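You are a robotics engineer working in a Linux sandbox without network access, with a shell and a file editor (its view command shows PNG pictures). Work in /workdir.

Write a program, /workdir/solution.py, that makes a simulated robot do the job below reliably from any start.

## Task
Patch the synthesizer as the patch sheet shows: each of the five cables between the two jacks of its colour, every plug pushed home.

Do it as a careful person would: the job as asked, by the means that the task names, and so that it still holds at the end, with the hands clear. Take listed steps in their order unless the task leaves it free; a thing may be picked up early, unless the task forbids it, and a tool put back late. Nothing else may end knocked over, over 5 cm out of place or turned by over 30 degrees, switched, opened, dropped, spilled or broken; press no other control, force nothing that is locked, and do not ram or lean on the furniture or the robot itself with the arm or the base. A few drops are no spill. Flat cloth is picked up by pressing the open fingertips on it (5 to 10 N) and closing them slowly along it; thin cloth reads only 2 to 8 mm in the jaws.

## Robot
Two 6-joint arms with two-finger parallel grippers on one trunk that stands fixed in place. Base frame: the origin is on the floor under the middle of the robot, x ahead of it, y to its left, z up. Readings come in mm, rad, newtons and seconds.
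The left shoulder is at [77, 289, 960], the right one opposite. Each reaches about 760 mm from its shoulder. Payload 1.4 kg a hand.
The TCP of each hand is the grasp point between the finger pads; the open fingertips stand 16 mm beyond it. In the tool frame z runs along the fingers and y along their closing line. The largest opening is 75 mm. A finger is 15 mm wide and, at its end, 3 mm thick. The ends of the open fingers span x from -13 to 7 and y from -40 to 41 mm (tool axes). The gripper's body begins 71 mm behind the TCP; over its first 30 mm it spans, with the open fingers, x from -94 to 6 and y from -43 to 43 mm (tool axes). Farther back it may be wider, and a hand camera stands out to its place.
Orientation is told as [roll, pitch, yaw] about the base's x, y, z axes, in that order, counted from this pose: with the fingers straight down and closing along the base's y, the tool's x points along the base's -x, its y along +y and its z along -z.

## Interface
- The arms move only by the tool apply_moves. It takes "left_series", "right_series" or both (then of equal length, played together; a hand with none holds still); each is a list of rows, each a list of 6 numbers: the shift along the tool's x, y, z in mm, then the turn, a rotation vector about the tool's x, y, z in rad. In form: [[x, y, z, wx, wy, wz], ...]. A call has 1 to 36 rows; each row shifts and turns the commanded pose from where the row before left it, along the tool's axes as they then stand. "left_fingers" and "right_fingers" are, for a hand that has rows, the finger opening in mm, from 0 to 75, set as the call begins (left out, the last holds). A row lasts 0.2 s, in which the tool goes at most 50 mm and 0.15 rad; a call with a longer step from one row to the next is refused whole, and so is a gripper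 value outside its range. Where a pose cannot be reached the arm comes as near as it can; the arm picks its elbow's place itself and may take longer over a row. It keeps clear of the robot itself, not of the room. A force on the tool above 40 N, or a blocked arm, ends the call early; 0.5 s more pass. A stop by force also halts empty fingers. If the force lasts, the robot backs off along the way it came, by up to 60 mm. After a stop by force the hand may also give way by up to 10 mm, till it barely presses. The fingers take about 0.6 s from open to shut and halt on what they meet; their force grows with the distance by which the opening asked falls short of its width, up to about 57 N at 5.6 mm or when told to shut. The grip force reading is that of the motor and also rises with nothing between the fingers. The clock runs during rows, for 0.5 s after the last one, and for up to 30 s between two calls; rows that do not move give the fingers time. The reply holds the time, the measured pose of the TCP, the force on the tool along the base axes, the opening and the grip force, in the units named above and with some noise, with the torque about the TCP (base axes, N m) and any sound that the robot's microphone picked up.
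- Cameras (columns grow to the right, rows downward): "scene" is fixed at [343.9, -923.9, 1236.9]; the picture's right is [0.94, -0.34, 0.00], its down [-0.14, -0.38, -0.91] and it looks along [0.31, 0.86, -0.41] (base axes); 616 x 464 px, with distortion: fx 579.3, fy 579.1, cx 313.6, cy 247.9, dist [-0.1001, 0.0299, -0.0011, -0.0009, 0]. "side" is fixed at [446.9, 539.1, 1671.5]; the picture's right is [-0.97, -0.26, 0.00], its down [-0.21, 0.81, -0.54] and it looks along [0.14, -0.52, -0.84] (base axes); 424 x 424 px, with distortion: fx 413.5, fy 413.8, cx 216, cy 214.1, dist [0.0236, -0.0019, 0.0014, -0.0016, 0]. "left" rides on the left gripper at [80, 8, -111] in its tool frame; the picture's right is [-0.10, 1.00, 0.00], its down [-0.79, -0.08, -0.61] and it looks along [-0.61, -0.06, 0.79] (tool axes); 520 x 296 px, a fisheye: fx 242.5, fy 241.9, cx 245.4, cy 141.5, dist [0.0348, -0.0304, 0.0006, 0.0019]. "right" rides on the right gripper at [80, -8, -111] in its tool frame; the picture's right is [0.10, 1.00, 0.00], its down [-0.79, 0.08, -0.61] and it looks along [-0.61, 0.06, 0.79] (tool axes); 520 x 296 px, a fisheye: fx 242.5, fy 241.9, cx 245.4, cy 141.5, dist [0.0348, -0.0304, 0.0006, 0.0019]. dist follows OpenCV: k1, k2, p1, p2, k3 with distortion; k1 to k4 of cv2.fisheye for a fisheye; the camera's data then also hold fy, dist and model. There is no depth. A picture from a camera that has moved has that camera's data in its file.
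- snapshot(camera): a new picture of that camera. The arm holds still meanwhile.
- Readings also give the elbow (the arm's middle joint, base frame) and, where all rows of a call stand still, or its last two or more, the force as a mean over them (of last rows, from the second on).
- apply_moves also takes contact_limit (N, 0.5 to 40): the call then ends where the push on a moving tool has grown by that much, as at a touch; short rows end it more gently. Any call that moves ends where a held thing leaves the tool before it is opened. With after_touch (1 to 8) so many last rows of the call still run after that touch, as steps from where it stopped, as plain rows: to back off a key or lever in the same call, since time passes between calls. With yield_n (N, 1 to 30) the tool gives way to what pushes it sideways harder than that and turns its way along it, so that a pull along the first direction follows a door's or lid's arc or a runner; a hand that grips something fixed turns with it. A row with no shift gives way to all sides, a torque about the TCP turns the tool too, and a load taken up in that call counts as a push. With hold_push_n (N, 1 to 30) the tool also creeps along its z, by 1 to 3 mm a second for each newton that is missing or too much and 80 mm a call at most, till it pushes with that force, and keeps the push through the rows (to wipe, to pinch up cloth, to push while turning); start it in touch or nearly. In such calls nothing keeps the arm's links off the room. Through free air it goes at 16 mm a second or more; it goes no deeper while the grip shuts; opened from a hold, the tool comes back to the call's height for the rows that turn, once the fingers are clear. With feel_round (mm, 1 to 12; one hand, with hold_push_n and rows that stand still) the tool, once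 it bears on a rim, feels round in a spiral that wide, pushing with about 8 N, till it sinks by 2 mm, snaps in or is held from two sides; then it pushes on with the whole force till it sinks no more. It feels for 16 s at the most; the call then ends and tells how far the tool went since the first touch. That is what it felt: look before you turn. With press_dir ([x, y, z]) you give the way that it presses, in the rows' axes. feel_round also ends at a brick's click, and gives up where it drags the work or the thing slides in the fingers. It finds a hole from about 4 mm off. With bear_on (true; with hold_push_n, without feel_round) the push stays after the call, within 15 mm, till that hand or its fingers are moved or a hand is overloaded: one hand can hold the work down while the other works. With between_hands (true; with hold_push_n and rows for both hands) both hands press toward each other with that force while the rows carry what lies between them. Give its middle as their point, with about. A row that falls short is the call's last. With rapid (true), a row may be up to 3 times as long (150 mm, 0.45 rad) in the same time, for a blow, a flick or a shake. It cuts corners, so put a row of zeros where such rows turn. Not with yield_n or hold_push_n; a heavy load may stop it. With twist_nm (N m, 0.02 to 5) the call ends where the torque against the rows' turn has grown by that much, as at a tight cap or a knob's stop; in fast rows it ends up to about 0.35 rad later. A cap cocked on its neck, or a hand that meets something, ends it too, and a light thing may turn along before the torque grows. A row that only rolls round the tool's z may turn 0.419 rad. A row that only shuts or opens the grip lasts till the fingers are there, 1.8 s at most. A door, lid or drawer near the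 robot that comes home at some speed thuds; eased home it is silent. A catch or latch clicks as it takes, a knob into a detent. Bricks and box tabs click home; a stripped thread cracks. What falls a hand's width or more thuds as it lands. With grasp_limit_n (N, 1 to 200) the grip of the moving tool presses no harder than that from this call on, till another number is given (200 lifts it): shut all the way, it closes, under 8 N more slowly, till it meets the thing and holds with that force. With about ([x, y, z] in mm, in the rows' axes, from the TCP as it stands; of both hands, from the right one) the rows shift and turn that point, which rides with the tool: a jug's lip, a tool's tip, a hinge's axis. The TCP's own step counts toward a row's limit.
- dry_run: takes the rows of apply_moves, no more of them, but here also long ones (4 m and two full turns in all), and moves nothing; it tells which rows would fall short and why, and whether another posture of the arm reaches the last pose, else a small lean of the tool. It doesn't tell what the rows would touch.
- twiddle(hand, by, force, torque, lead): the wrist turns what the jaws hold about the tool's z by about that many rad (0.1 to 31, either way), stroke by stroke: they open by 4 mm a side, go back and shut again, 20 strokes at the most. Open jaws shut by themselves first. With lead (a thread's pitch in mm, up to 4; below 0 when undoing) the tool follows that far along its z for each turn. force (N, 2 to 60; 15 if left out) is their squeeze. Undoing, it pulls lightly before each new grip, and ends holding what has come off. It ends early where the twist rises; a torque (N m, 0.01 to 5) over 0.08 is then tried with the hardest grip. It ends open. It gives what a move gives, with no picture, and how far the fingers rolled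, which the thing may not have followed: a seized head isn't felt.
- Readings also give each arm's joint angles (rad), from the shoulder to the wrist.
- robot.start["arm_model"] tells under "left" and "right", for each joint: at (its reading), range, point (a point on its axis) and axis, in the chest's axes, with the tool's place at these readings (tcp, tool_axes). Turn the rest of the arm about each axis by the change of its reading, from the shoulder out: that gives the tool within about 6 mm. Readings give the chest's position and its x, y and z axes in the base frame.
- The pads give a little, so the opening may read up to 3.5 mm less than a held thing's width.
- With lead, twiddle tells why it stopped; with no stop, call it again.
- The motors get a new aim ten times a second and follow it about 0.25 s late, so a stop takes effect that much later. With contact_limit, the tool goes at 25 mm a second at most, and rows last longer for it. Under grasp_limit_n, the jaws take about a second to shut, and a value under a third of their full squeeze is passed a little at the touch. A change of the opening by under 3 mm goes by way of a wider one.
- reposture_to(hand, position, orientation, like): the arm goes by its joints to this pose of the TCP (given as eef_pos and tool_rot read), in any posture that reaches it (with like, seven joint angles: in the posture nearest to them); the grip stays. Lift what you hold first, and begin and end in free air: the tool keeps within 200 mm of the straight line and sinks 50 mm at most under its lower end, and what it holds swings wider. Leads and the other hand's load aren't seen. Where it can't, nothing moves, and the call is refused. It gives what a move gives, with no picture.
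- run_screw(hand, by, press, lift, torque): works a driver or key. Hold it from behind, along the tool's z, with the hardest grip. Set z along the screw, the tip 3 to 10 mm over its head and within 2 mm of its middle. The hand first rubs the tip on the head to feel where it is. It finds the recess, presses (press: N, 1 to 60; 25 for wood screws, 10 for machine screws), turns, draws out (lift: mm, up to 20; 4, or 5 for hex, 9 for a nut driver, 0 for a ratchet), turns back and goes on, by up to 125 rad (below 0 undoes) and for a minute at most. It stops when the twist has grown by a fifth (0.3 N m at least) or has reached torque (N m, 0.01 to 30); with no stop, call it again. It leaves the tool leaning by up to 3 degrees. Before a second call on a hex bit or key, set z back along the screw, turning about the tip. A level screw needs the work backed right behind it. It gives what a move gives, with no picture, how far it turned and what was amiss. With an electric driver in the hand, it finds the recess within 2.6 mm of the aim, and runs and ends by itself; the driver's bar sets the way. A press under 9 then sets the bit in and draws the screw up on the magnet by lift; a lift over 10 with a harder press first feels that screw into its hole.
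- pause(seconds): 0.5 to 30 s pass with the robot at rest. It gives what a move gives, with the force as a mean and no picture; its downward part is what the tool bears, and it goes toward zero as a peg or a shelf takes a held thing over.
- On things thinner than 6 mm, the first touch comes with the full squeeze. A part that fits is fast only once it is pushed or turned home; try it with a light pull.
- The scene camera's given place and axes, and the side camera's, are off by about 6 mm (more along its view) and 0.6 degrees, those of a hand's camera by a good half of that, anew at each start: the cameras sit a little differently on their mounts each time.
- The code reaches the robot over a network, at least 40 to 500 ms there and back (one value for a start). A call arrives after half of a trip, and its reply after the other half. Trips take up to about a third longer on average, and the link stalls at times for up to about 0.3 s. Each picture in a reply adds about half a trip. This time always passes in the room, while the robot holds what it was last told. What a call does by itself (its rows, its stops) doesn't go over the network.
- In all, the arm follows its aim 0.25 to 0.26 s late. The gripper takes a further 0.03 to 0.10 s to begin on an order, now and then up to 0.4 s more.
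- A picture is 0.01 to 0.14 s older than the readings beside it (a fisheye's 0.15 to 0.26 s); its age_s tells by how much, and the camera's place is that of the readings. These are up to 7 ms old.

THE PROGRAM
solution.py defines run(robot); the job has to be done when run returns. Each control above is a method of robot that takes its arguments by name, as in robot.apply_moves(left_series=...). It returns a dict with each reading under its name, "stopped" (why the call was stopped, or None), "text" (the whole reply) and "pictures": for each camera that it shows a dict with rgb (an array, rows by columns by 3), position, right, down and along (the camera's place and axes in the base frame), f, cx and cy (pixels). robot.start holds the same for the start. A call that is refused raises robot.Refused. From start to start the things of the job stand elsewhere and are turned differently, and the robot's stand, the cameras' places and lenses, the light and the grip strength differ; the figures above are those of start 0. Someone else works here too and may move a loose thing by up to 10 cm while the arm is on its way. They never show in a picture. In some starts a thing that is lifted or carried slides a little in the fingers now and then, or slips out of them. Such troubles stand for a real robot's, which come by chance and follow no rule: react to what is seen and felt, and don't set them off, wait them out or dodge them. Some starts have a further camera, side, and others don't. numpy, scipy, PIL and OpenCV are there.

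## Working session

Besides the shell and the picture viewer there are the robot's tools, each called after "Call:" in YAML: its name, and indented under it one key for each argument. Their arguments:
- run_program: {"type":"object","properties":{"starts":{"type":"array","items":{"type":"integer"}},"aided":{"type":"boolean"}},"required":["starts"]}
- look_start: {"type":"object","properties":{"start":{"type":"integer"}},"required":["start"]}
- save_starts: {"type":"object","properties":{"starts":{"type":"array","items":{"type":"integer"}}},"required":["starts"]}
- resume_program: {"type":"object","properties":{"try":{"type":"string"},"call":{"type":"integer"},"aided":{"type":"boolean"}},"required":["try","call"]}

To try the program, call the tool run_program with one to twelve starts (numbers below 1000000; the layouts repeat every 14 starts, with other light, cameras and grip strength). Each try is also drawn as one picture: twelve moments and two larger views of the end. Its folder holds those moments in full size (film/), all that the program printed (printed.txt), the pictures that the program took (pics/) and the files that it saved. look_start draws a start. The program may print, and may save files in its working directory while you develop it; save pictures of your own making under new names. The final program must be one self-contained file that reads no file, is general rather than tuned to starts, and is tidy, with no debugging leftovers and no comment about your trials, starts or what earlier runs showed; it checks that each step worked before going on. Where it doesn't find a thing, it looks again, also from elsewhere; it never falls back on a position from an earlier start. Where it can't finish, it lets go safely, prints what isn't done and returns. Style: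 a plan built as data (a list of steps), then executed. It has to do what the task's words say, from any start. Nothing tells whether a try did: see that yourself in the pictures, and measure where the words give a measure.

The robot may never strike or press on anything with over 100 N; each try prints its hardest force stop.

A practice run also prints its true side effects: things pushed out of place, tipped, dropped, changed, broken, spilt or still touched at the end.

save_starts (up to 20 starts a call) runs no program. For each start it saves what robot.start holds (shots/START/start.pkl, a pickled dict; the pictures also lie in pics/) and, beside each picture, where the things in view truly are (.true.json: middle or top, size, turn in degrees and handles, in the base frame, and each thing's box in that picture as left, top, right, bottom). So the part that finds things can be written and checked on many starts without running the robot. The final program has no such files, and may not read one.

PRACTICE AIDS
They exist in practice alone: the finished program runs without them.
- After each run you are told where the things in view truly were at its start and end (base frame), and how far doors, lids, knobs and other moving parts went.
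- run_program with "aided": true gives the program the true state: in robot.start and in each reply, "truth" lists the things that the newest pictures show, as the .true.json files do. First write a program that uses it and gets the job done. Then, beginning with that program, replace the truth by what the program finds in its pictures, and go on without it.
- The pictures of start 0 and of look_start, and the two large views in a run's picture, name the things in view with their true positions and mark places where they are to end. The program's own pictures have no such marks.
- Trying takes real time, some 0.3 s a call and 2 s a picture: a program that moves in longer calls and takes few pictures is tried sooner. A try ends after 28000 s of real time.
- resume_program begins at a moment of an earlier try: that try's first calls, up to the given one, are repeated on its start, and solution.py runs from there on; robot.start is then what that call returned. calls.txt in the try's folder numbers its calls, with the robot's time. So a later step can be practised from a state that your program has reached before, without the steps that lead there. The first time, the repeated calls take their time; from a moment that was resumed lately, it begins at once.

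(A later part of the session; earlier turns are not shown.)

```bash
cd /workdir; cat src/f_plan.py
```

```text
# ---------------------------------------------------------------- grasps
# A plug's pose has its origin at the pin's tip and its z axis toward the cable. In a grasp its y axis is the
# closing line, and lean is the angle from the pin to the fingers (above 0 with the camera on the pin's side).

FINGERS_FROM = 24.  # from the pin's tip to where the fingers begin
STEEP = rad(60)
SEATING_LEANS = range(45, 81, 5)
AJAR, NARROW, WIDE = 17., 20., 28.
HANGING_LEG = 225.  # how far the pins hang below the middle of their cable
CABLE_DROP, CABLE_BEND = 321., 68.  # a cable that hangs from a plug: its straight part with the other plug, and its bend
DIRECT_REACH = 570.  # from a shoulder, seen from above: no direct grasp is possible beyond
SWING = .7  # the share of the angle to its cable by which a plug swings when it is let go
STAND_OFF = Pose([0, 0, -55])  # from where a hand comes to the pin that it is to hold
LANE = 70.  # how far apart the plugs of a cable are laid
FREE = np.array([[-100., -600.], [250., 600.]])  # the part of the table on which things may be laid (table frame)

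# How a plug may be let go (degrees): the rise of its cable's end, and the hand's roll about it.
LAY_POSTURES = [(0, 0), (-20, 0), (20, 0), (0, -20), (0, 20), (-35, 0), *itertools.product((30, 60), (0, -30, 30, -60, 60, -90, 90))]

Seat = namedtuple("Seat", "cost turn mouth")
Relay = namedtuple("Relay", "plug held helper")  # a plug in the air, its new hold, and the other hand's pose in its frame
Haul = namedtuple("Haul", "path lay other cost", defaults=[0])  # the path lays a hanging plug as other; then comes the held one


def cheapest(options, judge, most):
    """The least cost and its result, or None, for options that come with rising costs; judge gives an added cost and a result."""
    least, best = np.inf, None
    for cost, option in itertools.islice(options, most):
        if cost + 1 > least:
            break
        extra, result = judge(option) or (np.inf, None)
        if cost + extra < least:
            least, best = cost + extra, result
    log(f"    cheapest {least:.1f}")  # DEV
    return least, best


@functools.cache
def layings():
    """All places and headings in which a plug might be laid, from above in the panel frame."""
    x, y, turn = np.array(list(itertools.product(range(-83, 240, 20), range(-576, 577, 24), rad(range(-180, 180, 15))))).T
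    return np.c_[x, y], np.c_[np.cos(turn), np.sin(turn)]


def nearness(course, others):
    """For courses of points (points by courses by 2), how near each comes to any of the others."""
    if not len(others):
        return np.full(course.shape[1], 999.)
    return KDTree(others).query(course)[0].min(0)


def plug_pose(tip, back, roll=0.):
    """With no roll, the y axis is level and the x axis points down."""
    across = unit(np.cross(UP, back)) if abs(back[2]) < .999 else np.array([0., 1., 0.])
    across = rot(np.asarray(back) * roll) @ across
    return Pose(tip, np.array([np.cross(across, back), across, back]).T)


@functools.lru_cache(maxsize=1000)
def in_hand(lean, bite=PLUG_RADIUS):
    """A plug's pose in the tool frame when the fingertips reach past its axis by bite.

    A hold that is too flat for a jack leaves room for the other hand at the pin.
    """
    axes, side = rot([0, np.pi + lean, 0]), np.sign(lean)
    corners = finger_corners(1, 0)[0] @ axes
    begin = FINGERS_FROM + (5 + bite * np.tan(lean - np.pi / 2) if lean > rad(88) else 0)
    return Pose(axes @ [side * ((side * corners[:, 0]).max() - bite), 0, corners[:, 2].min() - begin], axes)


def pin_hold(lean, turn):
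    """The pose, in a plug's frame, of a hand that holds its pin with this lean, turned so far round it."""
    axes = rot([0, 0, turn]) @ rot([0, np.pi + lean, 0]).T
    inner_corner = finger_corners(1, 0)[0].min(0)
    return Pose(4 * heading(turn) + (PIN - 1) * UP - axes @ inner_corner, axes)


def swing(held, wanted):
    """The poses, in a plug's frame, through which an open hand goes from one hold to another."""
    leans = np.linspace(lean_of(held), lean_of(wanted), 5)[1:-1]
    return [held.inv(), *(in_hand(lean, 4).inv() for lean in leans), wanted.inv()]


def hands_clash(hand, pose, opening, other_pose, other_opening):
    """Whether the two hands get in each other's way so."""
    (mine, r, tips), (theirs, s, _) = (hand_shape(name, NARROW) for name in (hand, HANDS[hand == "left"]))
    gaps = cdist(pose @ mine, other_pose @ theirs) - r[:, None] - s
    hands = ((pose, opening), (other_pose, other_opening))
    for (first, width), (second, other_width) in (hands, hands[::-1]):
        edges = np.concatenate([np.linspace(*finger_corners(side, width)[:2], 20) for side in (-1, 1)])
        if inside_hand(second.inv() @ first @ edges, other_width, 2.5).any():
            return True
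    return gaps[~(tips[:, None] & tips)].min() < 14


def lean_of(held):
    return np.arctan2(-held.R[0, 2], -held.R[2, 2])


def squared(held):
    """The same hold with the plug lying flat between the jaws."""
    axes = rot([0, np.pi + lean_of(held), 0])
    return Pose(held @ (PIN * UP) - axes @ (PIN * UP), axes)


def fingertips(opening):
    return np.concatenate([finger_corners(side, opening)[0] for side in (-1, 1)])


def tips_at(point, axes):
    """The tool's pose with these axes that has the lowest part of the shut fingertips at this point."""
    tips = fingertips(0) @ axes.T
    return Pose(point - tips[tips[:, 2] < tips[:, 2].min() + .5].mean(0), axes)


class Touch:
    """A pose of a hand with its fingertips on the ground, or height above it."""

    def __init__(self, bench, arm, tool, opening, cost=0., height=0., away=UP):
        self.bench, self.arm, self.tool, self.opening = bench, arm, tool, opening
        self.cost, self.height, self.away = cost, height, away

    def hover(self, height=40.):
        """A pose to come from and to go back to, pitched as little as the wrist allows; or None."""
        outward = heading(azimuth(self.tool.p - SHOULDER[self.arm.hand]))
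        for pitch, way in itertools.product(rad([0, 6, 12, 18]), (-self.tool.R[:, 2], self.away, UP)):
            pose = Pose(self.tool.p + height * way, rot(pitch * np.cross(outward, UP)) @ self.tool.R)
            if (way[2] > .3 and self.bench.can_take(self.arm, pose, self.opening)
                    and min(self.bench.clearance(self.arm, pose, self.opening)) > 3):
                return pose
        return None


class Grasp(Touch):
    """A way for an arm to take a plug where it lies; the closing jaws turn the plug by skew.

    Where the plug is off the ground the fingers go deeper, by spare at most; the lower finger keeps nearer to it.
    """

    def __init__(self, bench, arm, plug, lean, roll=0., skew=0., spare=0.):
        self.plug, self.lean, self.roll, self.skew, self.spare, self.direct = plug, lean, roll, skew, spare, False
        self.point, back = plug.at(FINGERS_FROM + 5), rot([0, 0, skew]) @ plug.back
        pose = plug_pose(self.point - (FINGERS_FROM + 5) * back, back, roll + np.pi * (lean < 0))
        tool = pose @ in_hand(lean).inv()
        height = (tool @ fingertips(2 * PLUG_RADIUS))[:, 2].min() - min(bench.ground(self.point), plug.lowest())
        self.bite = PLUG_RADIUS + min(height, 0) / max(abs(pose.R[2, 0]), .3)
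        self.deeper = min(max(height, 0) / max(-tool.R[2, 2], .3), spare)
        self.held = in_hand(lean, round(self.bite, 1)).shifted([0, 0, -self.deeper])
        tool = (pose @ self.held.inv()).shifted(tool.R[:, 1] * np.clip(6 * tool.R[2, 1], -3, 3))
        super().__init__(bench, arm, tool, WIDE, 0., height + self.deeper * tool.R[2, 2], -np.sign(lean) * pose.R[:, 0])

    def again(self, plug):
        """The same grasp for a plug that lies a little differently."""
        grasp = Grasp(self.bench, self.arm, plug, self.lean, self.roll, self.skew, self.spare)
        grasp.opening, grasp.direct = self.opening, self.direct
        return grasp


class Planner(Sight):
    """Chooses how to take, lay down and put in plugs."""

    def room_for(self, touch, spare=3.):
        """The hand's least clearance at this touch; below 0 if the arm cannot take it."""
        arm = touch.arm
        if not self.can_take(arm, touch.tool, touch.opening, spare):
            return -1
        on_case = self.ground(touch.tool @ [0, 0, 16]) > self.mat
        tips, rest = self.clearance(arm, touch.tool.shifted(10.5 * on_case * UP), touch.opening)
        room = min(3 * tips - 6, rest - 5)
        return room if room < 0 or touch.hover() else -1

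    # -- seating

    def seat_for(self, arm, held, jack, turns=rad(np.arange(-82.5, 83, 7.5)), slants=(0,)):
        """The plug's best pose at the jack's mouth for this hold, with its cost; or None."""
        place, front, seats = self.panel @ jack_place(jack), azimuth(self.panel.R[:, 0]), []
        for slant, turn in itertools.product(slants, turns):
            mouth = Pose(place, rot([0, 0, front + turn]) @ rot([0, slant, 0]))
            home, entered, high = (mouth.shifted(h * UP) @ held.inv() for h in (HOME, ENTERED, 40))
            if self.can_take(arm, home, NARROW, 10, .1) and self.can_take(arm, high, NARROW, 5, .05):
                tips, rest = self.clearance(arm, entered, NARROW)
                if tips > 1.5 and rest > 1:
                    cost = abs(turn) + .7 * abs(arm.joints(home)[4]) + 8 / min(rest + 4, 25) + 5 / min(tips, 9)
                    seats.append(Seat(cost + 30 * abs(slant), turn, mouth))
        return min(seats, key=lambda seat: seat.cost, default=None)

    def seating_costs(self, jack):
        """What it costs to put a plug into this jack, for each hand and lean (degrees) that can; more with no lean to spare."""
        seats = {(hand, lean): self.seat_for(arm, in_hand(rad(lean)), jack)
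                 for hand, arm in self.arms.items() for lean in (*SEATING_LEANS, 85)}
        return {(hand, lean): seat.cost + 2 * abs(rad(lean) - STEEP) + 2.5 * (lean > 75)
                + 1.2 * (not seats[hand, lean + 5]) + .8 * (not seats[hand, min(lean + 10, 85)])
                for (hand, lean), seat in seats.items() if seat and lean in SEATING_LEANS}

    # -- taking a plug

    def choose_grasp(self, plug, seating, clutter, hands=HANDS):
        """The best way to take a plug, or None. A direct grasp can go into the jack as it is."""
        flat, options, best = max(1 - 1.5 * abs(plug.back[2]), 0), [], None
        rolls = range(-45, 46, 5) if flat > .5 else range(-180, 180, 15)
        leans = [*SEATING_LEANS, *range(90, 141, 10), *range(-40, -141, -10)]
        for hand, lean, roll, skew in itertools.product(hands, leans, rolls, range(-36, 37, 12)):
            if norm(plug.middle - SHOULDER[hand]) < 800:
                anew = 8 + abs(abs(lean) - 80) / 60 + 3 * (lean < 0) + 3 * all(key[0] != hand for key in seating)
                cost = seating.get((hand, lean), anew) + abs(roll) * flat / 40 + abs(skew) / 15
                options.append((cost, hand, lean, roll, skew))
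        for cost, hand, lean, roll, skew in sorted(options):
            if best and cost > best.cost:
                break
            arm, deepest = self.arms[hand], None
            for spare, (opening, extra) in itertools.product((7, 2, -2), ((WIDE, 0), (NARROW, 1.5))):
                grasp = Grasp(self, arm, plug, rad(lean), rad(roll), rad(skew), spare)
                grasp.opening, deepest = opening + abs(skew) / 6, deepest or grasp
                bite = grasp.bite + min(spare, 0)
                grasp.direct = (hand, lean) in seating and bite > 3.5
                grasp.cost = cost + .7 * (PLUG_RADIUS - bite) + 4 * ((hand, lean) in seating and not grasp.direct)
                grasp.cost += extra + (deepest.deeper - grasp.deeper) / 6
                if grasp is deepest and (best and grasp.cost > best.cost or not self.can_take(arm, grasp.tool, opening)):
                    break
                room = self.room_for(grasp) if bite > .8 and not (best and grasp.cost > best.cost) else -1
                if room >= 0:
                    in_the_way = min(inside_hand(grasp.tool.inv() @ clutter, grasp.opening, 2.5).sum(), 30)
                    stretch = max(14 - inverse(hand, grasp.tool)[1], 0)
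                    in_loops = max(-5 - self.off_loops(arm, grasp.tool, grasp.opening), 0)
                    grasp.cost += in_the_way / 6 + 12 / (min(room, 20) + 3) - .5 + stretch / 8 + in_loops / 15
                    best = grasp if best is None or grasp.cost < best.cost else best
        if best:  # DEV
            log(f"grasp {best.arm.hand} lean {np.degrees(best.lean):.0f} roll {np.degrees(best.roll):.0f} skew {np.degrees(best.skew):.0f} bite {best.bite:.1f} direct {best.direct} cost {best.cost:.1f} room {self.room_for(best):.1f} open {best.opening} deeper {best.deeper:.1f} clutter {inside_hand(best.tool.inv() @ clutter, best.opening, 2.5).sum()}/{len(clutter)}")  # DEV
        return best

    # -- a new grip in the air

    def free_in_air(self, arm, pose):
        """Whether the arm takes this pose at ease, with the hand well clear of everything."""
        return (self.can_take(arm, pose, WIDE, 15, .12) and min(self.clearance(arm, pose, WIDE)) > 25
                and self.off_loops(arm, pose, WIDE) > 5)

    def choose_relay(self, arm, held, seating, start, goal, anchor):
        """The cost and the way (or None) for the other hand to hold a plug by its pin while this one takes a better hold.

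        The plug is on its way from start to goal; anchor is where its other end is seated.
        """
        leans = {lean: cost for (hand, lean), cost in seating.items() if hand == arm.hand}
        if not leans or lean_of(held) < 0:
            return np.inf, None
        helper, side, wanted = self.other(arm), 1 if arm.hand == "right" else -1, in_hand(rad(min(leans, key=leans.get)), 8)
        tools, options = swing(held, wanted), []
        holds = [pin_hold(rad(lean), -side * rad(turn)) for turn in range(90, 181, 15) for lean in (135, 150, 120)]
        holds = [hold for hold in holds if not hands_clash(arm.hand, tools[0], 11, hold, AJAR)
                 and not any(hands_clash(arm.hand, tool, NARROW, hold, 3) for tool in tools)]
        tail, most = (start + 40 * UP, 370) if anchor is None else (anchor + 60 * UP, 250)
        places = self.panel @ np.array(list(itertools.product(range(-220, 21, 40), range(-280, 281, 40), range(120, 281, 40))))
        for place in places[(norm(places - tail) < most + 50) & (norm(places - SHOULDER[helper.hand]) < 680)] if holds else ():
            outward, detour = azimuth(place - SHOULDER[arm.hand]), norm(place - start) + norm(place - goal)
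            for yaw, tilt, roll in itertools.product(rad(range(-30, 46, 15)), rad((30, 50, 70)), rad((40, 65, 90))):
                options.append((detour / 150 + abs(yaw) / 2, (place, outward + side * yaw, tilt, side * roll)))

        def judge(option):
            place, yaw, tilt, roll = option
            plug = Pose(place, tool_axes(yaw, tilt) @ rot([0, 0, roll])) @ tools[2].inv()
< truncated lines 263-280 >
...e given from above in the panel frame, in the table frame."""
        moved = self.table.inv() @ self.panel
        return places @ moved.R[:2, :2].T + moved.p[:2]

    def footing(self, middles, backs):
        """What it costs to lay plugs so, for the edges near them; and which of them lie on the panel."""
        body = middles + np.array([-12, 12])[:, None, None] * backs
        case = box_distance(body, CASE[:, :2])
        mat, free = (box_distance(self.on_table(body), box) for box in (MAT[:, :2], FREE))
        on_panel = ((case < -12) & (body[..., 0] < KNOBS[0, 0] - 12)).all(0)
        beside = ((case > 24) & (abs(mat) > 19) & (free < 0)).all(0)
        cost = 60 / np.maximum(case.min(0) - 20, 1) + 20 / np.maximum(-free.max(0), 1)
        return np.where(on_panel, 0, np.where(beside, cost, np.inf)), on_panel

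    def laid(self, costs, middles, backs):
        """Plugs that lie so, each with its cost, the cheapest first."""
        for i in np.argsort(costs)[:np.isfinite(costs).sum()]:
            point = self.panel @ [*middles[i], 0]
            yield costs[i], Plug([*point[:2], self.ground(point) + PLUG_RADIUS], self.panel.R @ [*backs[i], 0])

    def stages(self, plug, goal, others, anchor):
        """Places to set this plug down on its way to the goal, clear of the others; anchor is where its other end is seated.

        Each comes as the plug that is set down and the plug as it lies once it has swung toward its cable.
        """
        middles, backs = layings()
        start, goal, tail = self.from_above([plug.middle, goal, plug.at(190) if anchor is None else anchor])
        costs, on_panel = self.footing(middles, backs)
        costs[cdist(middles, self.from_above(list(SHOULDER.values()))).min(1) > DIRECT_REACH + 60] = np.inf
        on_nut = nearness(middles + np.array([-10, 0, 10])[:, None, None] * backs, JACK_PLACES[:, :2]) < 17
        costs += np.where(on_panel & on_nut, np.inf, 4 * on_panel)
        costs += norm(middles - start) / 150 + norm(middles - goal) / 200
        bearing = np.arctan2(*backs.T[::-1])
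        strain = wrap(np.arctan2(*(tail - middles).T[::-1]) - bearing)
        costs += 1.2 * abs(strain)
        span = norm(middles + 64 * backs - tail)
        if anchor is None:
            costs += np.maximum(span - 200, 0) / 50
        else:
            costs += np.where(span > 235, np.inf, abs(span - 175) / 40)
        for jack in self.seated:
            if norm(jack_place(jack)[:2] - tail) > 1:
                box = loop_box(jack)[:, :2]
                costs += (1 if box_crossed(box, start, goal) else 3) * box_crossed(box, start, middles)
        course = middles + np.array([-20, 20, 70])[:, None, None] * backs
        costs += np.maximum(65 - nearness(course, self.from_above(others)), 0) / 10
        bearing = bearing + SWING * strain
        swung = self.laid(costs, middles, np.c_[np.cos(bearing), np.sin(bearing)])
        return ((cost, (put, lying)) for (cost, put), (_, lying) in zip(self.laid(costs, middles, backs), swung))

    def direct_take(self, plug, seating, skews):
        """The cost and the grasp with which a plug that lies so, give or take these skews, goes straight into its jack."""
        for (hand, lean), cost in sorted(seating.items(), key=lambda item: item[1]):
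            if norm((plug.middle - SHOULDER[hand])[:2]) < DIRECT_REACH:
                takes = (Grasp(self, self.arms[hand], plug, rad(lean), 0, skew) for skew in skews)
                if all(self.room_for(take) > 4 and self.off_loops(take.arm, take.tool, WIDE) > -5 for take in takes):
                    return cost - min(seating.values()), Grasp(self, self.arms[hand], plug, rad(lean))
        return None

    def within_grasp(self, plug, hands):
        """Whether one of these hands can easily take a plug that lies so, if only to lay it down elsewhere."""
        grasps = (Grasp(self, self.arms[hand], plug, rad(lean)) for hand in hands for lean in (90, 105, 120))
        return any(self.room_for(grasp, 15) > 12 and self.off_loops(grasp.arm, grasp.tool, WIDE) > -5 for grasp in grasps)

    def lay_as(self, arm, lean, plug, postures):
        """The cost and the grasp in which a plug that is held with this lean is laid so, flat if that can be."""
        for rise, roll in rad(postures):
            lift = max(MIDDLE * np.sin(rise) + PIN_RADIUS, (MIDDLE - PLUG_LENGTH) * np.sin(rise) + 3, PLUG_RADIUS) - PLUG_RADIUS
            lay = Grasp(self, arm, Plug(plug.middle + lift * UP, plug.back + np.tan(rise) * UP), lean, roll)
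            if self.room_for(lay) > 12 and self.off_loops(arm, lay.tool, WIDE) > -5:
                return 2 * abs(rise) + 2 * abs(roll), lay
        return None

    def choose_lay(self, arm, lean, seating, stages):
        """The cost and the grasp (or None) in which to lay down a plug that is held with this lean, for a better grasp."""
        def judge(stage):
            put, lying = stage
            take = self.direct_take(lying, seating, (0,))
            handy = take or self.within_grasp(lying, {hand for hand, _ in seating})
            lay = handy and self.lay_as(arm, lean, put, LAY_POSTURES)
            if not lay:
                return None
            tolerant = take and self.direct_take(lying, seating, (0, -.25, .25))
            return lay[0] + (tolerant[0] if tolerant else take[0] + 2.5 if take else 6), lay[1]

        cost, lay = cheapest(stages, judge, 1500)
        if lay: log("stage", told(self, lay), f"cost {cost:.1f}")  # DEV
        return cost, lay

    # -- laying a whole cable out

    def lanes(self, goal, others, staying, panel_is_free):
        """Places to lay a cable out in a U, as a plug midway between its two; its way to the goal should miss what is staying."""
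        middles, backs = layings()
        aside, goal = LANE / 2 * backs @ [[0, 1], [-1, 0]], self.from_above(goal)
        (costs, on_panel), (more, also) = (self.footing(middles + side * aside, backs) for side in (-1, 1))
        course = np.array([middles + ahead * backs + side * aside for ahead in (-24, 20, 60, 100, 140, 170) for side in (-1, 1)])
        from_case, room = box_distance(course, CASE[:, :2]), nearness(course, self.from_above(others))
        clear = np.where(on_panel & also, panel_is_free & (from_case.max(0) < 0) & (course[..., 0].max(0) < KNOBS[0, 0]),
                         (from_case.min(0) > 15) & (box_distance(self.on_table(course), FREE).max(0) < 0)
                         & (abs(middles[:, 1]) > CASE[1, 1] + LANE))
        costs += more + norm(middles - goal) / 100 + 8 * on_panel + np.maximum(70 - room, 0) / 15
        costs += 10 * (nearness(np.linspace(middles, np.tile(goal, (len(middles), 1)), 20), self.from_above(staying)) < 25)
        return self.laid(np.where(clear & (room > 35), costs, np.inf), middles, backs)

    def lane_plugs(self, lane, seating):
        """The two plugs of a lane and what it will cost to take them; or None."""
        plugs, total = [], 0
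        for side in (-1, 1):
            point = lane.middle + side * LANE / 2 * np.cross(UP, lane.back)
            plug = Plug([*point[:2], self.ground(point) + PLUG_RADIUS], lane.back)
            take = self.direct_take(plug, seating, (0, -.2, .2))
            if not take and not self.within_grasp(plug, HANDS):
                return None
            plugs.append(plug)
            total += min(take[0] / 2, 1.5) if take else 2
        return total, plugs

    def hemmed_in(self, plug):
        """Whether a plug lies on the synthesizer, or before or behind it."""
        return abs(self.from_above(plug.middle)[1]) < CASE[1, 1] + 20

    def lies_behind(self, plug):
        return self.hemmed_in(plug) and self.from_above(plug.middle)[0] > CASE[1, 0]

    def hang_over(self, arm, held, like, points):
        """Poses, turned little from this one, in which the pin at the far end of the held plug's cable hangs at these points."""
        outward = heading(azimuth(points[0] - SHOULDER[arm.hand]))
        for pitch, yaw in sorted(itertools.product((0, .2, .4, .6, .8, 1, -.3), (0, -.3, .3, -.6, .6)), key=norm):
            axes = rot(pitch * np.cross(outward, UP)) @ rot(yaw * UP) @ like.R
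            back = axes @ held.R[:, 2]
            half = np.arccos(-back[2]) / 2
            fall = CABLE_BEND * (np.sin(half) * unit(back * [1, 1, 0]) - np.cos(half) * UP) - CABLE_DROP * UP
            poses = [Pose(point - fall - axes @ (held @ [0, 0, PLUG_LENGTH]), axes) for point in points]
            if all(self.can_take(arm, pose, 12, 6, .06) for pose in poses):
                return poses
        return None

    def choose_haul(self, arm, held, seating, lanes):
        """How to lay out a cable that hangs from its held plug; or None."""
        def judge(lane):
            cost, plugs = self.lane_plugs(lane, seating) or (0, [])
            for plug, other in itertools.permutations(plugs, 2):
                lay = self.lay_as(arm, lean_of(held), plug, LAY_POSTURES)
                points = [other.tip + ahead * lane.back + rise * UP
                          for ahead, rise in ((0, 90), (0, 25), (0, -10), (35, -45), (85, -95), (135, -145))]
                path = lay and self.hang_over(arm, held, lay[1].tool, points)
                if path:
                    return cost + lay[0], Haul(path, lay[1], other)
            return None

        cost, haul = cheapest(lanes, judge, 1500)
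        if haul: log("haul", told(self, haul.lay), "other", self.from_above(haul.other.middle), f"cost {cost:.1f}")  # DEV
        return haul and haul._replace(cost=cost)

    # -- taking a cable

    def pinch_at(self, arm, point, tangent):
        """The best way to close the fingertips on a cable on the mat, or None."""
        point, best = np.r_[point[:2], self.mat], None
        for turn in rad(np.arange(-60, 61, 7.5)):
            yaw = azimuth(point - SHOULDER[arm.hand]) + turn
            skew = np.arcsin(abs(np.cross(heading(yaw), tangent)[2]))
            for tilt in rad(np.arange(12, 57, 4)) if skew < rad(42) else ():
                touch = Touch(self, arm, tips_at(point, tool_axes(yaw, tilt)), WIDE)
                room = self.room_for(touch, 6)
                if room >= 3:
                    touch.cost = 2 * skew + tilt + 12 / (min(room, 20) + 3)
                    best = touch if best is None or touch.cost < best.cost else best
                    break
        return best

    def choose_pinch(self, points, tangents, off_middle):
        """The best way to take a cable near its middle, or None."""
        pinches = []
        for i, arm in itertools.product(np.flatnonzero(off_middle < 22), self.arms.values()):
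            pinch = self.pinch_at(arm, points[i], tangents[i])
            if pinch:
                pinch.cost += off_middle[i] / 10
                pinches.append(pinch)
        best = min(pinches, key=lambda pinch: pinch.cost, default=None)
        if best:  # DEV
            log(f"pinch {best.arm.hand} at {self.panel.inv() @ best.tool @ [6, 0, 16]} tilt {np.degrees(np.arccos(-best.tool.R[2, 2])):.0f} yaw {np.degrees(azimuth(best.tool.R[:, 2])):.0f} cost {best.cost:.1f} room {self.room_for(best):.0f}")  # DEV
        return best

    def choose_drag(self, points, off_middle):
        """Touches along which a fingertip, set down inside the bend of a cable, draws it nearer; or None."""
        options = []
        for i, arm, turn, length in itertools.product(np.flatnonzero(off_middle < 40), self.arms.values(),
                                                      rad(np.arange(-75, 76, 15)), (70, 100, 130)):
            shoulder, inward = SHOULDER[arm.hand], points[norm(points - points[i]) < 50].mean(0) - points[i]
            way = heading(azimuth(shoulder - points[i]) + turn)
            start, end = (np.r_[(points[i] + ahead * way)[:2], self.mat] for ahead in (-14, length))
            room = box_distance(self.panel.inv() @ np.linspace(start, end, 6), CASE).min()
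            if (norm(points - start).min() > 11 and unit(inward) @ way < -.3 and room > 45
                    and box_distance((self.table.inv() @ end)[:2], MAT[:, :2]) < -30 and norm(start - shoulder) < 755):
                cost = off_middle[i] / 15 + norm(start - shoulder) / 30 + norm(end - shoulder) / 20 + 150 / room + length / 60
                options.append((cost, arm, start, end))
        for _, arm, start, end in sorted(options, key=lambda option: option[0])[:120]:
            outward = azimuth(start - SHOULDER[arm.hand])
            ways = itertools.product(rad([0, -15, 15]), rad(range(15, 66, 5)), rad(range(-80, 81, 20)))
            hooks = (tool_axes(outward + turn, tilt) @ rot([0, 0, roll])
                     for turn, tilt, roll in sorted(ways, key=lambda way: abs(way[0]) + way[1] + abs(way[2])))
            hooks = (axes for axes in hooks if self.room_for(Touch(self, arm, tips_at(start, axes), 0), 4) >= 0)
            for axes, upright in itertools.product(itertools.islice(hooks, 8), (.3, 0, .5)):
                path = [Touch(self, arm, tips_at(start + share * (end - start),
                                                 rot(share * upright * np.cross(UP, heading(outward))) @ axes), 0)
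                        for share in np.linspace(0, 1, 16)]
                if all(self.room_for(touch) >= 0 for touch in path):
                    log(f"drag {arm.hand} from {self.panel.inv() @ start} to {self.panel.inv() @ end} tilt {np.degrees(np.arccos(-axes[2, 2])):.0f} roll {np.degrees(np.arcsin(axes[2, 1])):.0f} upright {upright}")  # DEV
                    return path
        return None

    def choose_lane(self, pinch, seating, lanes):
        """The plugs of a cable that hangs from this pinch as they will lie, and poses that lay it out; or None."""
        arm, tilt = pinch.arm, np.arccos(-pinch.tool.R[2, 2])

        def judge(lane):
            cost, plugs = self.lane_plugs(lane, seating) or (0, [])
            first = lane.tip - PLUG_RADIUS * UP
            for turn, more in itertools.product(rad([90, -90, 75, -75, 60, -60, 45, -45]), (0, .2, .4)) if plugs else ():
                outward = heading(azimuth(first - SHOULDER[arm.hand]))
                axes = rot(more * np.cross(outward, UP)) @ tool_axes(azimuth(lane.back) + turn, tilt)
                path = [tips_at(first + ahead * lane.back + (HANGING_LEG - ahead) * UP, axes) for ahead in range(-20, 190, 25)]
                path.append(path[-1].shifted(20 * lane.back - 8 * UP))
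                if (all(self.can_take(arm, pose, WIDE) and min(self.clearance(arm, pose, WIDE)) > 12 for pose in path[::-1])
                        and Touch(self, arm, path[-1], WIDE).hover()):
                    return cost + 3 * abs(np.cos(turn)) + 2 * more, (plugs, path)
            return None

        _, lane = cheapest(lanes, judge, 1500)
        if lane: log("lane", [self.from_above(p.middle) for p in lane[0]], f"heading {np.degrees(azimuth(lane[0][0].back @ self.panel.R)):.0f} yaw {np.degrees(azimuth(lane[1][0].R[:, 2])):.0f}")  # DEV
        return lane
```

```bash
cd /workdir; sed -n 260,283p src/f_plan.py; echo ------; sed -n 1,400p src/g_work.py
```

```text
        def judge(option):
            place, yaw, tilt, roll = option
            plug = Pose(place, tool_axes(yaw, tilt) @ rot([0, 0, roll])) @ tools[2].inv()
            cable, ends = np.linspace(plug @ [0, 0, PLUG_LENGTH + 25], tail, 20), [plug @ tools[0], plug @ tools[-1]]
            if norm(cable[0] - tail) > most or not all(self.free_in_air(arm, tool) for tool in ends):
                return None
            for rank, hold in enumerate(plug @ hold for hold in holds):
                if (self.free_in_air(helper, hold) and self.free_in_air(helper, hold @ STAND_OFF)
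                        and all(self.links_apart(helper, helper.joints(hold), arm.joints(tool)) > 10 for tool in ends)):
                    fouled = sum(inside_hand(tool.inv() @ cable, 0, 12).sum() for tool in (*ends, hold))
                    return fouled / 2 + rank / 10 + max(norm(cable[0] - tail) - 230, 0) / 50, Relay(plug, wanted, holds[rank])
            return None

        cost, relay = cheapest(sorted(options, key=lambda option: option[0]), judge, 6000)
        if relay: log("relay", arm.hand, "at", self.panel.inv() @ relay.plug.p, "back", relay.plug.R[:, 2] @ self.panel.R, f"to {np.degrees(lean_of(wanted)):.0f} helper lean {np.degrees(np.arccos(-relay.helper.R[2, 2])):.0f} turn {np.degrees(azimuth(relay.helper.R[:, 2])):.0f} q", *[np.degrees(a.joints(relay.plug @ t)).round() for a, t in ((arm, tools[0]), (arm, tools[-1]), (helper, relay.helper))], f"cost {cost:.1f} of {len(holds)}")  # DEV
        return cost, relay

    # -- laying a plug down

    def on_table(self, places):
        """Places that are given from above in the panel frame, in the table frame."""
        moved = self.table.inv() @ self.panel
        return places @ moved.R[:2, :2].T + moved.p[:2]

------


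# ---------------------------------------------------------------- the work

# Places round the synthesizer to look at for loose plugs (table frame).
ZONES = np.array([[-30, 280, -45], [-30, -280, -45], [175, -20, -45], [0, 0, 10], [-105, 0, -45],
                  [130, 260, -45], [130, -260, -45], [-30, 480, -45], [-30, -480, -45]])
# Where a sheet that stands behind the mat has its drawing.
SHEET = np.array([[400 + z / 2, y, z] for y in range(-240, 241, 60) for z in (20, 100, 180)])
HANGING = 470.  # how high a plug is lifted for its whole cable to hang
SURE_BITE = 2.3  # how far past a plug's axis the fingertips should reach
GENTLE_GRIP = 10  # newtons, for closing the jaws on the ground
UNSEEN, MISSING = 3., 99.  # what a plug's distance from home is taken to be if it cannot be seen, and if it is gone
# How a held plug may differ from what is expected: shifts along its axes, then its axis toward its x and y.
HOLD_SPREAD = np.array([3, 2.5, 5, .15, .03])
AIM = np.array([-.7, .5, 0])  # where the pin is set down: from the jack's middle away from the hand, and toward the other arm
RUBS = (3.3, 5., 6.5)  # the circles in which it is then rubbed round

Way = namedtuple("Way", "cost grasp relay lay", defaults=[None] * 3)


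def differs(eyes, spot, views):
    """From 0 to 1, how much a look from these eyes adds to the earlier looks at the spot."""
    angles = [np.arccos(np.clip(unit(eyes - spot) @ unit(view.pose.p - spot), -1, 1)) for view in views]
    return np.min([np.ones(len(eyes))] + [(angle / rad(45)) ** 2 for angle in angles], 0)


class Patcher(Planner):
    """Finds, takes and seats plugs."""

    def __init__(self, robot):
        super().__init__(robot)
        self.patch, self.order = {}, []  # the two jacks of each colour, and the order of the colours
        self.behind = set()  # the cables that are still to be brought out from behind the synthesizer
        self.lying = {colour: [] for colour in COLOURS}  # where loose plugs were last seen
        self.staged = {colour: [] for colour in COLOURS}  # where each cable's next plug has been laid so far
        self.strewn = {}  # points along each cable that has not been touched yet
        self.home, self.doubted = set(), Counter()  # the jacks whose plugs are home, and how often that was doubted
        self.checked = False  # whether all plugs have been looked at since the last was touched
        self.held, self.spread = None, None  # the held plug's pose in the tool frame, and how unsure that is
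        self.setbacks, self.moves = Counter(), Counter()  # for each colour: failed steps, and times it was laid anew
        self.strained = False  # whether the last push took more force than a plug needs
        self.dragged = False  # whether the last thing done to a whole cable was to drag it

    # -- finding

    def look_at(self, spot, views):
        """Add a picture of a spot on the table to these views, from a new direction."""
        earlier = [view for view in views if self.in_sight(view, spot[None])[0] and norm(view.pose.p - spot) < FARTHEST_LOOK]

        def worth(eyes, jacks):
            steepness = np.minimum(unit(eyes - spot)[:, 2] / .7, 1) ** 2
            return differs(eyes, spot, earlier) * steepness * (1 + np.minimum(jacks, 6) / 8) / np.maximum(norm(eyes - spot), 230)

        view = self.view_from_best(self.arms.values(), spot, worth)
        if view:
            views.append(view)

    def sheet_views(self):
        """Pictures in which the patch sheet may show: from the fixed cameras, then from the hands."""
        for arm in self.arms.values():
            self.park(arm)
        yield from map(self.picture, self.fixed)
        for y, arm in itertools.product((0, 100, -100, 200, -200), self.arms.values()):
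            poses = [self.panel @ Pose([x, y, z], tool_axes(rad(yaw), rad(tilt))) for x, z, yaw, tilt in itertools.product(
                (40, -40, -120), (130, 200), range(-60, 61, 10), (45, 60, 75))]
            poses = [pose for pose in poses if self.can_take(arm, pose, 12, 10, .1) and min(self.clearance(arm, pose, 12)) > 40]
            poses.sort(key=lambda pose: -in_open_view(arm.lens, arm.lens.project(self.table @ SHEET, pose @ arm.camera), 8).sum())
            self.park(self.other(arm))
            path = poses and self.route(arm, poses[0], 12)
            if path:
                arm.play(path, rest=2)
                yield self.picture(arm.hand)

    def read_sheet(self, views):
        """The two jacks of each colour."""
        patch = next(filter(None, map(read_drawing, itertools.chain(views, self.sheet_views()))), None)
        if patch is None:
            raise Trouble("the patch sheet cannot be read")
        return patch

    def survey(self):
        views = []
        for spot in self.table @ ZONES[[0, 2, 1]]:
            for _ in range(2):
                self.look_at(spot, views)
        for colour in COLOURS:
            self.lying[colour] = self.loose_plugs(views, colour)
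            self.strewn[colour] = self.cable_on_mat(views, colour, 1)[0]
            check_lying(self, colour, self.lying[colour])  # DEV
        for colour in COLOURS:
            if not self.lying[colour]:
                with contextlib.suppress(Trouble):
                    self.locate(colour)
        return views

    def locate(self, colour):
        """Look for a colour's loose plugs: where they were last seen, then all round. Gives the pictures."""
        spots, views = list(self.table @ ZONES), []
        if self.lying[colour]:
            last = np.mean([plug.middle for plug in self.lying[colour]], 0)
            spots = [last] + sorted(spots, key=lambda spot: norm(spot - last))
        for spot in spots:
            for _ in range(2):
                self.look_at(spot, views)
            plugs = self.loose_plugs(views[-6:], colour)
            if plugs and (plugs[-1].evidence < 1.25 or len(plugs) == 1 and self.anchor(colour) is None):
                self.look_at(plugs[-1].middle, views)
                plugs = self.loose_plugs(views[-6:], colour)
            plugs = [plug for plug in plugs if plug.evidence > 1.1]
            check_lying(self, colour, plugs)  # DEV
            if plugs:
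                self.lying[colour] = plugs
                return views[-6:]
        raise Trouble(f"no loose {colour} plug is in sight")

    def trace(self, colour, views):
        """Points along a loose cable, its direction at each, and about how far each is from its middle."""
        ends = [plug.middle for plug in self.lying[colour]]
        for least in (1, 2):
            points, tangents = self.cable_on_mat(views, colour, least)
            from_ends = cdist(points, ends).min(1)
            if least == 1 and len(points):
                for _ in range(2):
                    self.look_at(points[from_ends.argmax()], views)
        log("trace", len(points), len(points) and (from_ends.max(), self.panel.inv() @ points[from_ends.argmax()]))  # DEV
        return points, tangents, max(from_ends.max(initial=0), 150) - from_ends

    def anchor(self, colour):
        """Where a plug of this colour is seated, or None."""
        return next((self.panel @ jack_place(jack) for jack in self.seated if self.seated[jack] == colour), None)

    def litter(self, colours):
        """Points on the loose plugs and cables of these colours."""
        points = [plug.at(s) for colour in colours for plug in self.lying[colour] for s in range(0, 200, 30)]
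        return np.reshape(points + [point for colour in colours for point in self.strewn.get(colour, ())], (-1, 3))

    def stages_for(self, colour, jack, plug):
        """The places to lay this plug on its way to the jack."""
        own = [other.at(s) for other in self.lying[colour] for s in (0, 30) if norm(other.middle - plug.middle) > 45]
        others = np.vstack([self.litter(set(COLOURS) - {colour}), *own, *self.staged[colour]])
        return self.stages(plug, self.panel @ jack_place(jack), others, self.anchor(colour))

    def lanes_for(self, colour, panel_too=False):
        """The places to lay out the cable of this colour."""
        goal = self.panel @ np.mean([jack_place(jack) for jack in self.patch[colour]], 0)
        later = self.order[self.order.index(colour) + 1:]
        return self.lanes(goal, self.litter(set(COLOURS) - {colour}), self.litter(later), panel_too)

    # -- taking and laying down

    def refit(self, grasp, colour):
        """The grasp, corrected by a look from the hand that hovers over the plug."""
        before = grasp.plug
        view = self.picture(grasp.arm.hand)
        view.doubt, view.spread = .3, 0

        def prior(plug):
            return np.r_[(plug.middle - before.middle) / [3, 3, 1], (plug.back - before.back) / [.15, .15, .05]]

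        windows = [Window(view, colour, self.panel, before.middle)]
        plug = fit_plug(windows, before, prior)
        evidence = plug_evidence(windows, plug)
        log(f"refit by {plug.middle - before.middle} turn {np.degrees(wrap(azimuth(plug.back) - azimuth(before.back))):.0f} evidence {evidence:.2f} {windows[0].agreement(plug)}")  # DEV
        if evidence < -.4:
            raise Trouble("the plug is no longer where it was seen")
        refitted = grasp.again(plug)
        fits = evidence > .3 and self.can_take(grasp.arm, refitted.tool, grasp.opening, 0, 0) and refitted.hover()
        return refitted if fits else grasp

    def set_down(self, touch, force):
        """Bring the hand from its hover to a touch. Gives the shift that the command needs there."""
        arm, hover = touch.arm, touch.hover()
        near = touch.tool.nudged(.2 * hover.minus(touch.tool))
        arm.line(near, step=10, rest=2)
        trim = .7 * (near.p - arm.pose.p) * [1, 1, 0]
        if arm.joints(touch.tool.shifted(trim - 2 * UP), 0, 0) is None:
            trim = np.zeros(3)
        target = touch.tool.shifted(trim)
        if touch.height < 1.5:
            target = arm.pressing(target.shifted(-2 * UP), [0, 0, 16], force)
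        with contextlib.suppress(Trouble):
            arm.line(target, step=4, rest=2)
        log("set down off by", arm.pose.minus(touch.tool) * [1, 1, 1, 57, 57, 57])  # DEV
        return trim

    def take(self, grasp, colour):
        """Pick a plug up."""
        arm, plug = grasp.arm, grasp.plug
        self.park(self.other(arm))
        self.travel(arm, grasp.hover(), fingers=grasp.opening)
        grasp = self.refit(grasp, colour)
        self.set_down(grasp, 3)
        self.holder, self.trail = arm, [grasp.hover()]
        self.held, self.spread = grasp.held, HOLD_SPREAD * (1 + grasp.deeper / 13)
        arm.grip(0, GENTLE_GRIP)
        if not 7 < arm.opening < 14:
            opening = arm.opening
            self.let_go(arm, grasp.opening, grasp.hover())
            raise Trouble(f"the plug's body is not in the jaws (they read {opening:.1f} mm)")
        self.lying[colour] = [other for other in self.lying[colour] if other is not plug] or [plug]
        self.strewn.pop(colour, None)
        arm.line(grasp.hover(), step=15, rest=2, grasp_limit_n=FULL_GRIP)
        check_hand(self, arm, colour, grasp.held)  # DEV
        self.check_grip()

    def check_grip(self):
        if not 7 < self.holder.opening < 14:
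            raise Trouble("the plug has slipped")

    def let_go(self, arm, opening, backoff):
        arm.grip(opening)
        self.holder = self.held = None
        arm.line(backoff, step=12)

    def carry(self, colour, place, target):
        """Take the held plug to a pose over a place; over the top of the standing cables if its own has to span the panel."""
        arm, anchor = self.holder, self.anchor(colour)
        self.park(self.other(arm))
        if anchor is not None and self.ground(place) > self.mat and norm(anchor - place) > 2 * PITCH < norm(target.p - arm.pose.p):
            for pose in (arm.pose, target):
                way = (pose.p - anchor) * [1, 1, 0]
                high = Pose(anchor + way * min(1, 190 / norm(way)) + 215 * UP, pose.R)
                self.travel(arm, self.raised(arm, high, 0, 12), load=self.held.p)
                film(self)  # DEV
        self.travel(arm, target, load=self.held.p)
        self.check_grip()

    def lay(self, lay, colour):
        """Lay the held plug down."""
        self.carry(colour, lay.point, lay.hover())
        self.set_down(lay, 1)
        self.let_go(lay.arm, NARROW, lay.hover())
        self.lying[colour] = [lay.plug]
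        film(self)  # DEV

    def take_pin(self, helper, pinch, back):
        """Close the other hand on the pin of the held plug, drawing back along it while the jaws meet the body."""
        for step in (-3.5, 0, 3.5, 7):
            helper.approach(pinch.shifted(-step * back), -pinch.R[:, 2], 1.5)
            helper.grip(0)
            log("PIN", step, helper.opening)  # DEV
            if helper.opening < 6:
                break
            helper.grip(AJAR)
        if not .7 < helper.opening < 6:
            raise Trouble("the other hand does not get hold of the pin")

    def change_hold(self, relay, colour):
        """Take a new hold of the plug in the air, while the other hand has its pin."""
        arm, helper, hold = self.holder, self.other(self.holder), relay.helper
        self.carry(colour, relay.plug.p, relay.plug @ self.held.inv())
        plug = arm.pose @ self.held
        self.travel(helper, plug @ hold @ STAND_OFF, fingers=AJAR)
        try:
            self.take_pin(helper, plug @ hold, plug.R[:, 2])
            film(self, helper); check_hand(self, arm, colour, self.held)  # DEV
            tools, self.holder = swing(self.held, relay.held), helper
            arm.grip(NARROW)
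            plug = Pose(helper.pose @ hold.inv().p, helper.pose.R @ hold.R.T)
            arm.follow([plug @ tool for tool in tools[1:-1]], 10)
            for deeper in (0, 5):
                arm.approach(plug @ tools[-1] @ Pose([0, 0, deeper]), -plug.R[:, 0], 1.5)
                film(self, helper)  # DEV
                arm.grip(0)
                if 7 < arm.opening < 14:
                    self.holder, self.held, self.spread, self.trail = arm, relay.held, HOLD_SPREAD, [arm.aim]
                    break
                arm.grip(NARROW)
        finally:
            idle = self.other(self.holder)
            idle.grip(NARROW)
            idle.line(idle.pose @ STAND_OFF, step=12)
        check_hand(self, arm, colour, self.held)  # DEV
        self.check_grip()

    def bring_along(self, haul, colour):
        """Lift the held plug till its cable hangs, and lay the cable out, its other plug first."""
        arm = self.holder
        self.travel(arm, self.raised(arm, arm.pose, self.mat + HANGING - arm.pose.p[2], 12))
        film(self)  # DEV
        self.travel(arm, haul.path[0])
        self.check_grip()
        self.lying[colour] = [haul.other]
        arm.line(haul.path[1], step=15, rest=8)
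        film(self)  # DEV
        arm.follow(haul.path[2:], 15)
        self.trail = [arm.aim]
        film(self)  # DEV
        self.lay(haul.lay, colour)
        self.lying[colour].append(haul.other)

    def holds_cable(self, arm, colour):
        """Whether the jaws feel a cable, or the hand's camera sees it right at the fingertips."""
        if arm.opening > .6:
            return True
        view = self.picture(arm.hand)
        spots = arm.pose @ np.array(list(itertools.product(range(-4, 9, 2), range(-6, 7, 2), range(14, 24, 2))))
        log("holds", view.sample(view.colour(colour), view.project(spots)).mean())  # DEV
        return view.sample(view.colour(colour), view.project(spots)).mean() > .1

    def lay_by_the_middle(self, pinch, lane, colour):
        """Lift a loose cable by its middle and lay it out where its plugs are easy to take."""
        arm, (plugs, path) = pinch.arm, lane
        self.park(self.other(arm))
        self.travel(arm, pinch.hover(), fingers=pinch.opening)
        self.set_down(pinch, 6)
        film(self, arm)  # DEV
        arm.grip(0)
        self.holder, self.trail = arm, [pinch.hover()]
        self.strewn.pop(colour, None)
        arm.line(pinch.hover(), step=10, rest=2)
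        for pose in (pinch.tool, path[0]):
            self.travel(arm, self.raised(arm, pose, HANGING_LEG + 100 + self.mat - pose.p[2], 0))
            film(self)  # DEV
            if not self.holds_cable(arm, colour):
                self.holder = None
                raise Trouble("the cable does not hang from the fingertips")
        self.lying[colour] = plugs
        arm.line(path[0], step=15, rest=12)
        film(self)  # DEV
        arm.follow(path[1:], 15, rest=2)
        film(self)  # DEV
        self.let_go(arm, WIDE, Touch(self, arm, path[-1], WIDE).hover())
        film(self)  # DEV

    def drag(self, path):
        """Slide the shut fingertips over the mat, and a cable with them."""
        arm = path[0].arm
        self.park(self.other(arm))
        self.travel(arm, path[0].hover(), fingers=0)
        trim = self.set_down(path[0], 2)
        film(self, arm)  # DEV
        arm.play([arm.pressing(touch.tool.shifted(trim - 2 * UP), [0, 0, 16], 2) for touch in path[1:]], rest=2)
        film(self, arm)  # DEV
        arm.line(path[-1].hover(), step=8)

    def move_by_cable(self, colour, seating, views, panel_too):
        """Lay a loose cable out by its middle, or else draw it nearer. Tells whether either could be done."""
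        points, tangents, off_middle = self.trace(colour, views)
        pinch, drag = self.choose_pinch(points, tangents, off_middle), None
        lane = pinch and self.choose_lane(pinch, seating, self.lanes_for(colour, panel_too))
        if not pinch or pinch.cost > 2.4 - self.setbacks[colour] / 5 and not self.dragged:
            drag = self.choose_drag(points, off_middle)
        self.dragged = bool(drag)
        if drag:
            self.drag(drag)
        elif lane:
            self.lay_by_the_middle(pinch, lane, colour)
            self.moves[colour] += 1
        return bool(drag or lane)

    def lay_out(self, colour, seating, views, panel_too=False):
        """Take a step toward laying a loose cable out where its plugs are easy to take. Tells whether there was one."""
        ways = []
        for plug, hand in itertools.product(self.lying[colour], HANDS):
            grasp = self.choose_grasp(plug, {}, self.clutter(views, plug), [hand])
            haul = grasp and self.choose_haul(grasp.arm, grasp.held, seating, self.lanes_for(colour, panel_too))
            ways += [(grasp, haul)] if haul else []
        grasp, haul = min(ways, key=lambda way: way[0].cost + way[1].cost / 2, default=(None, None))
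        sure = haul and grasp.bite > SURE_BITE and self.setbacks[colour] % 3 < 2
        if not sure and self.move_by_cable(colour, seating, views, panel_too):
            return True
        if haul:
            self.take(grasp, colour)
            self.bring_along(haul, colour)
            self.moves[colour] += 1
        return bool(haul)

    def bring_out(self, colour, jack):
        """One try at getting a cable out from behind the synthesizer; the bare panel may serve to pass it from hand to hand.

        Tells whether it lies beside the synthesizer, or has to wait for room there.
        """
        seating = self.seating_costs(jack)
        if any(self.choose_haul(arm, in_hand(rad(100)), seating, self.lanes_for(colour)) for arm in self.arms.values()):
            views = self.locate(colour)
            if any(map(self.hemmed_in, self.lying[colour])):
                if not self.lay_out(colour, seating, views, all(self.ground(plug.middle) <= self.mat for plug in self.lying[colour])):
                    raise Trouble(f"no hand gets at the {colour} cable")
                return False
        self.behind.remove(colour)
        return True

    def way_from(self, grasp, colour, jack, seating):
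        """The best way from this grasp to the jack: straight, by a new hold in the air, or by laying the plug down."""
        cost, place = grasp.cost + 5 * (grasp.bite < SURE_BITE), self.panel @ jack_place(jack)
        if grasp.direct:
            return Way(cost, grasp)
        more, relay = self.choose_relay(grasp.arm, grasp.held, seating, grasp.point, place, self.anchor(colour))
        if relay and self.setbacks[colour] % 4 < 3:
            return Way(cost + more - 2, grasp, relay=relay)
        more, lay = self.choose_lay(grasp.arm, grasp.lean, seating, self.stages_for(colour, jack, grasp.plug))
        return Way(cost + more + 3, grasp, lay=lay)

    def fetch(self, colour, jack):
        """Take a plug so that it can go into the jack, or else make that easier. Tells whether a plug is held."""
        seating, place, loose = self.seating_costs(jack), self.panel @ jack_place(jack), self.anchor(colour) is None
        try:
            views = self.locate(colour)
```

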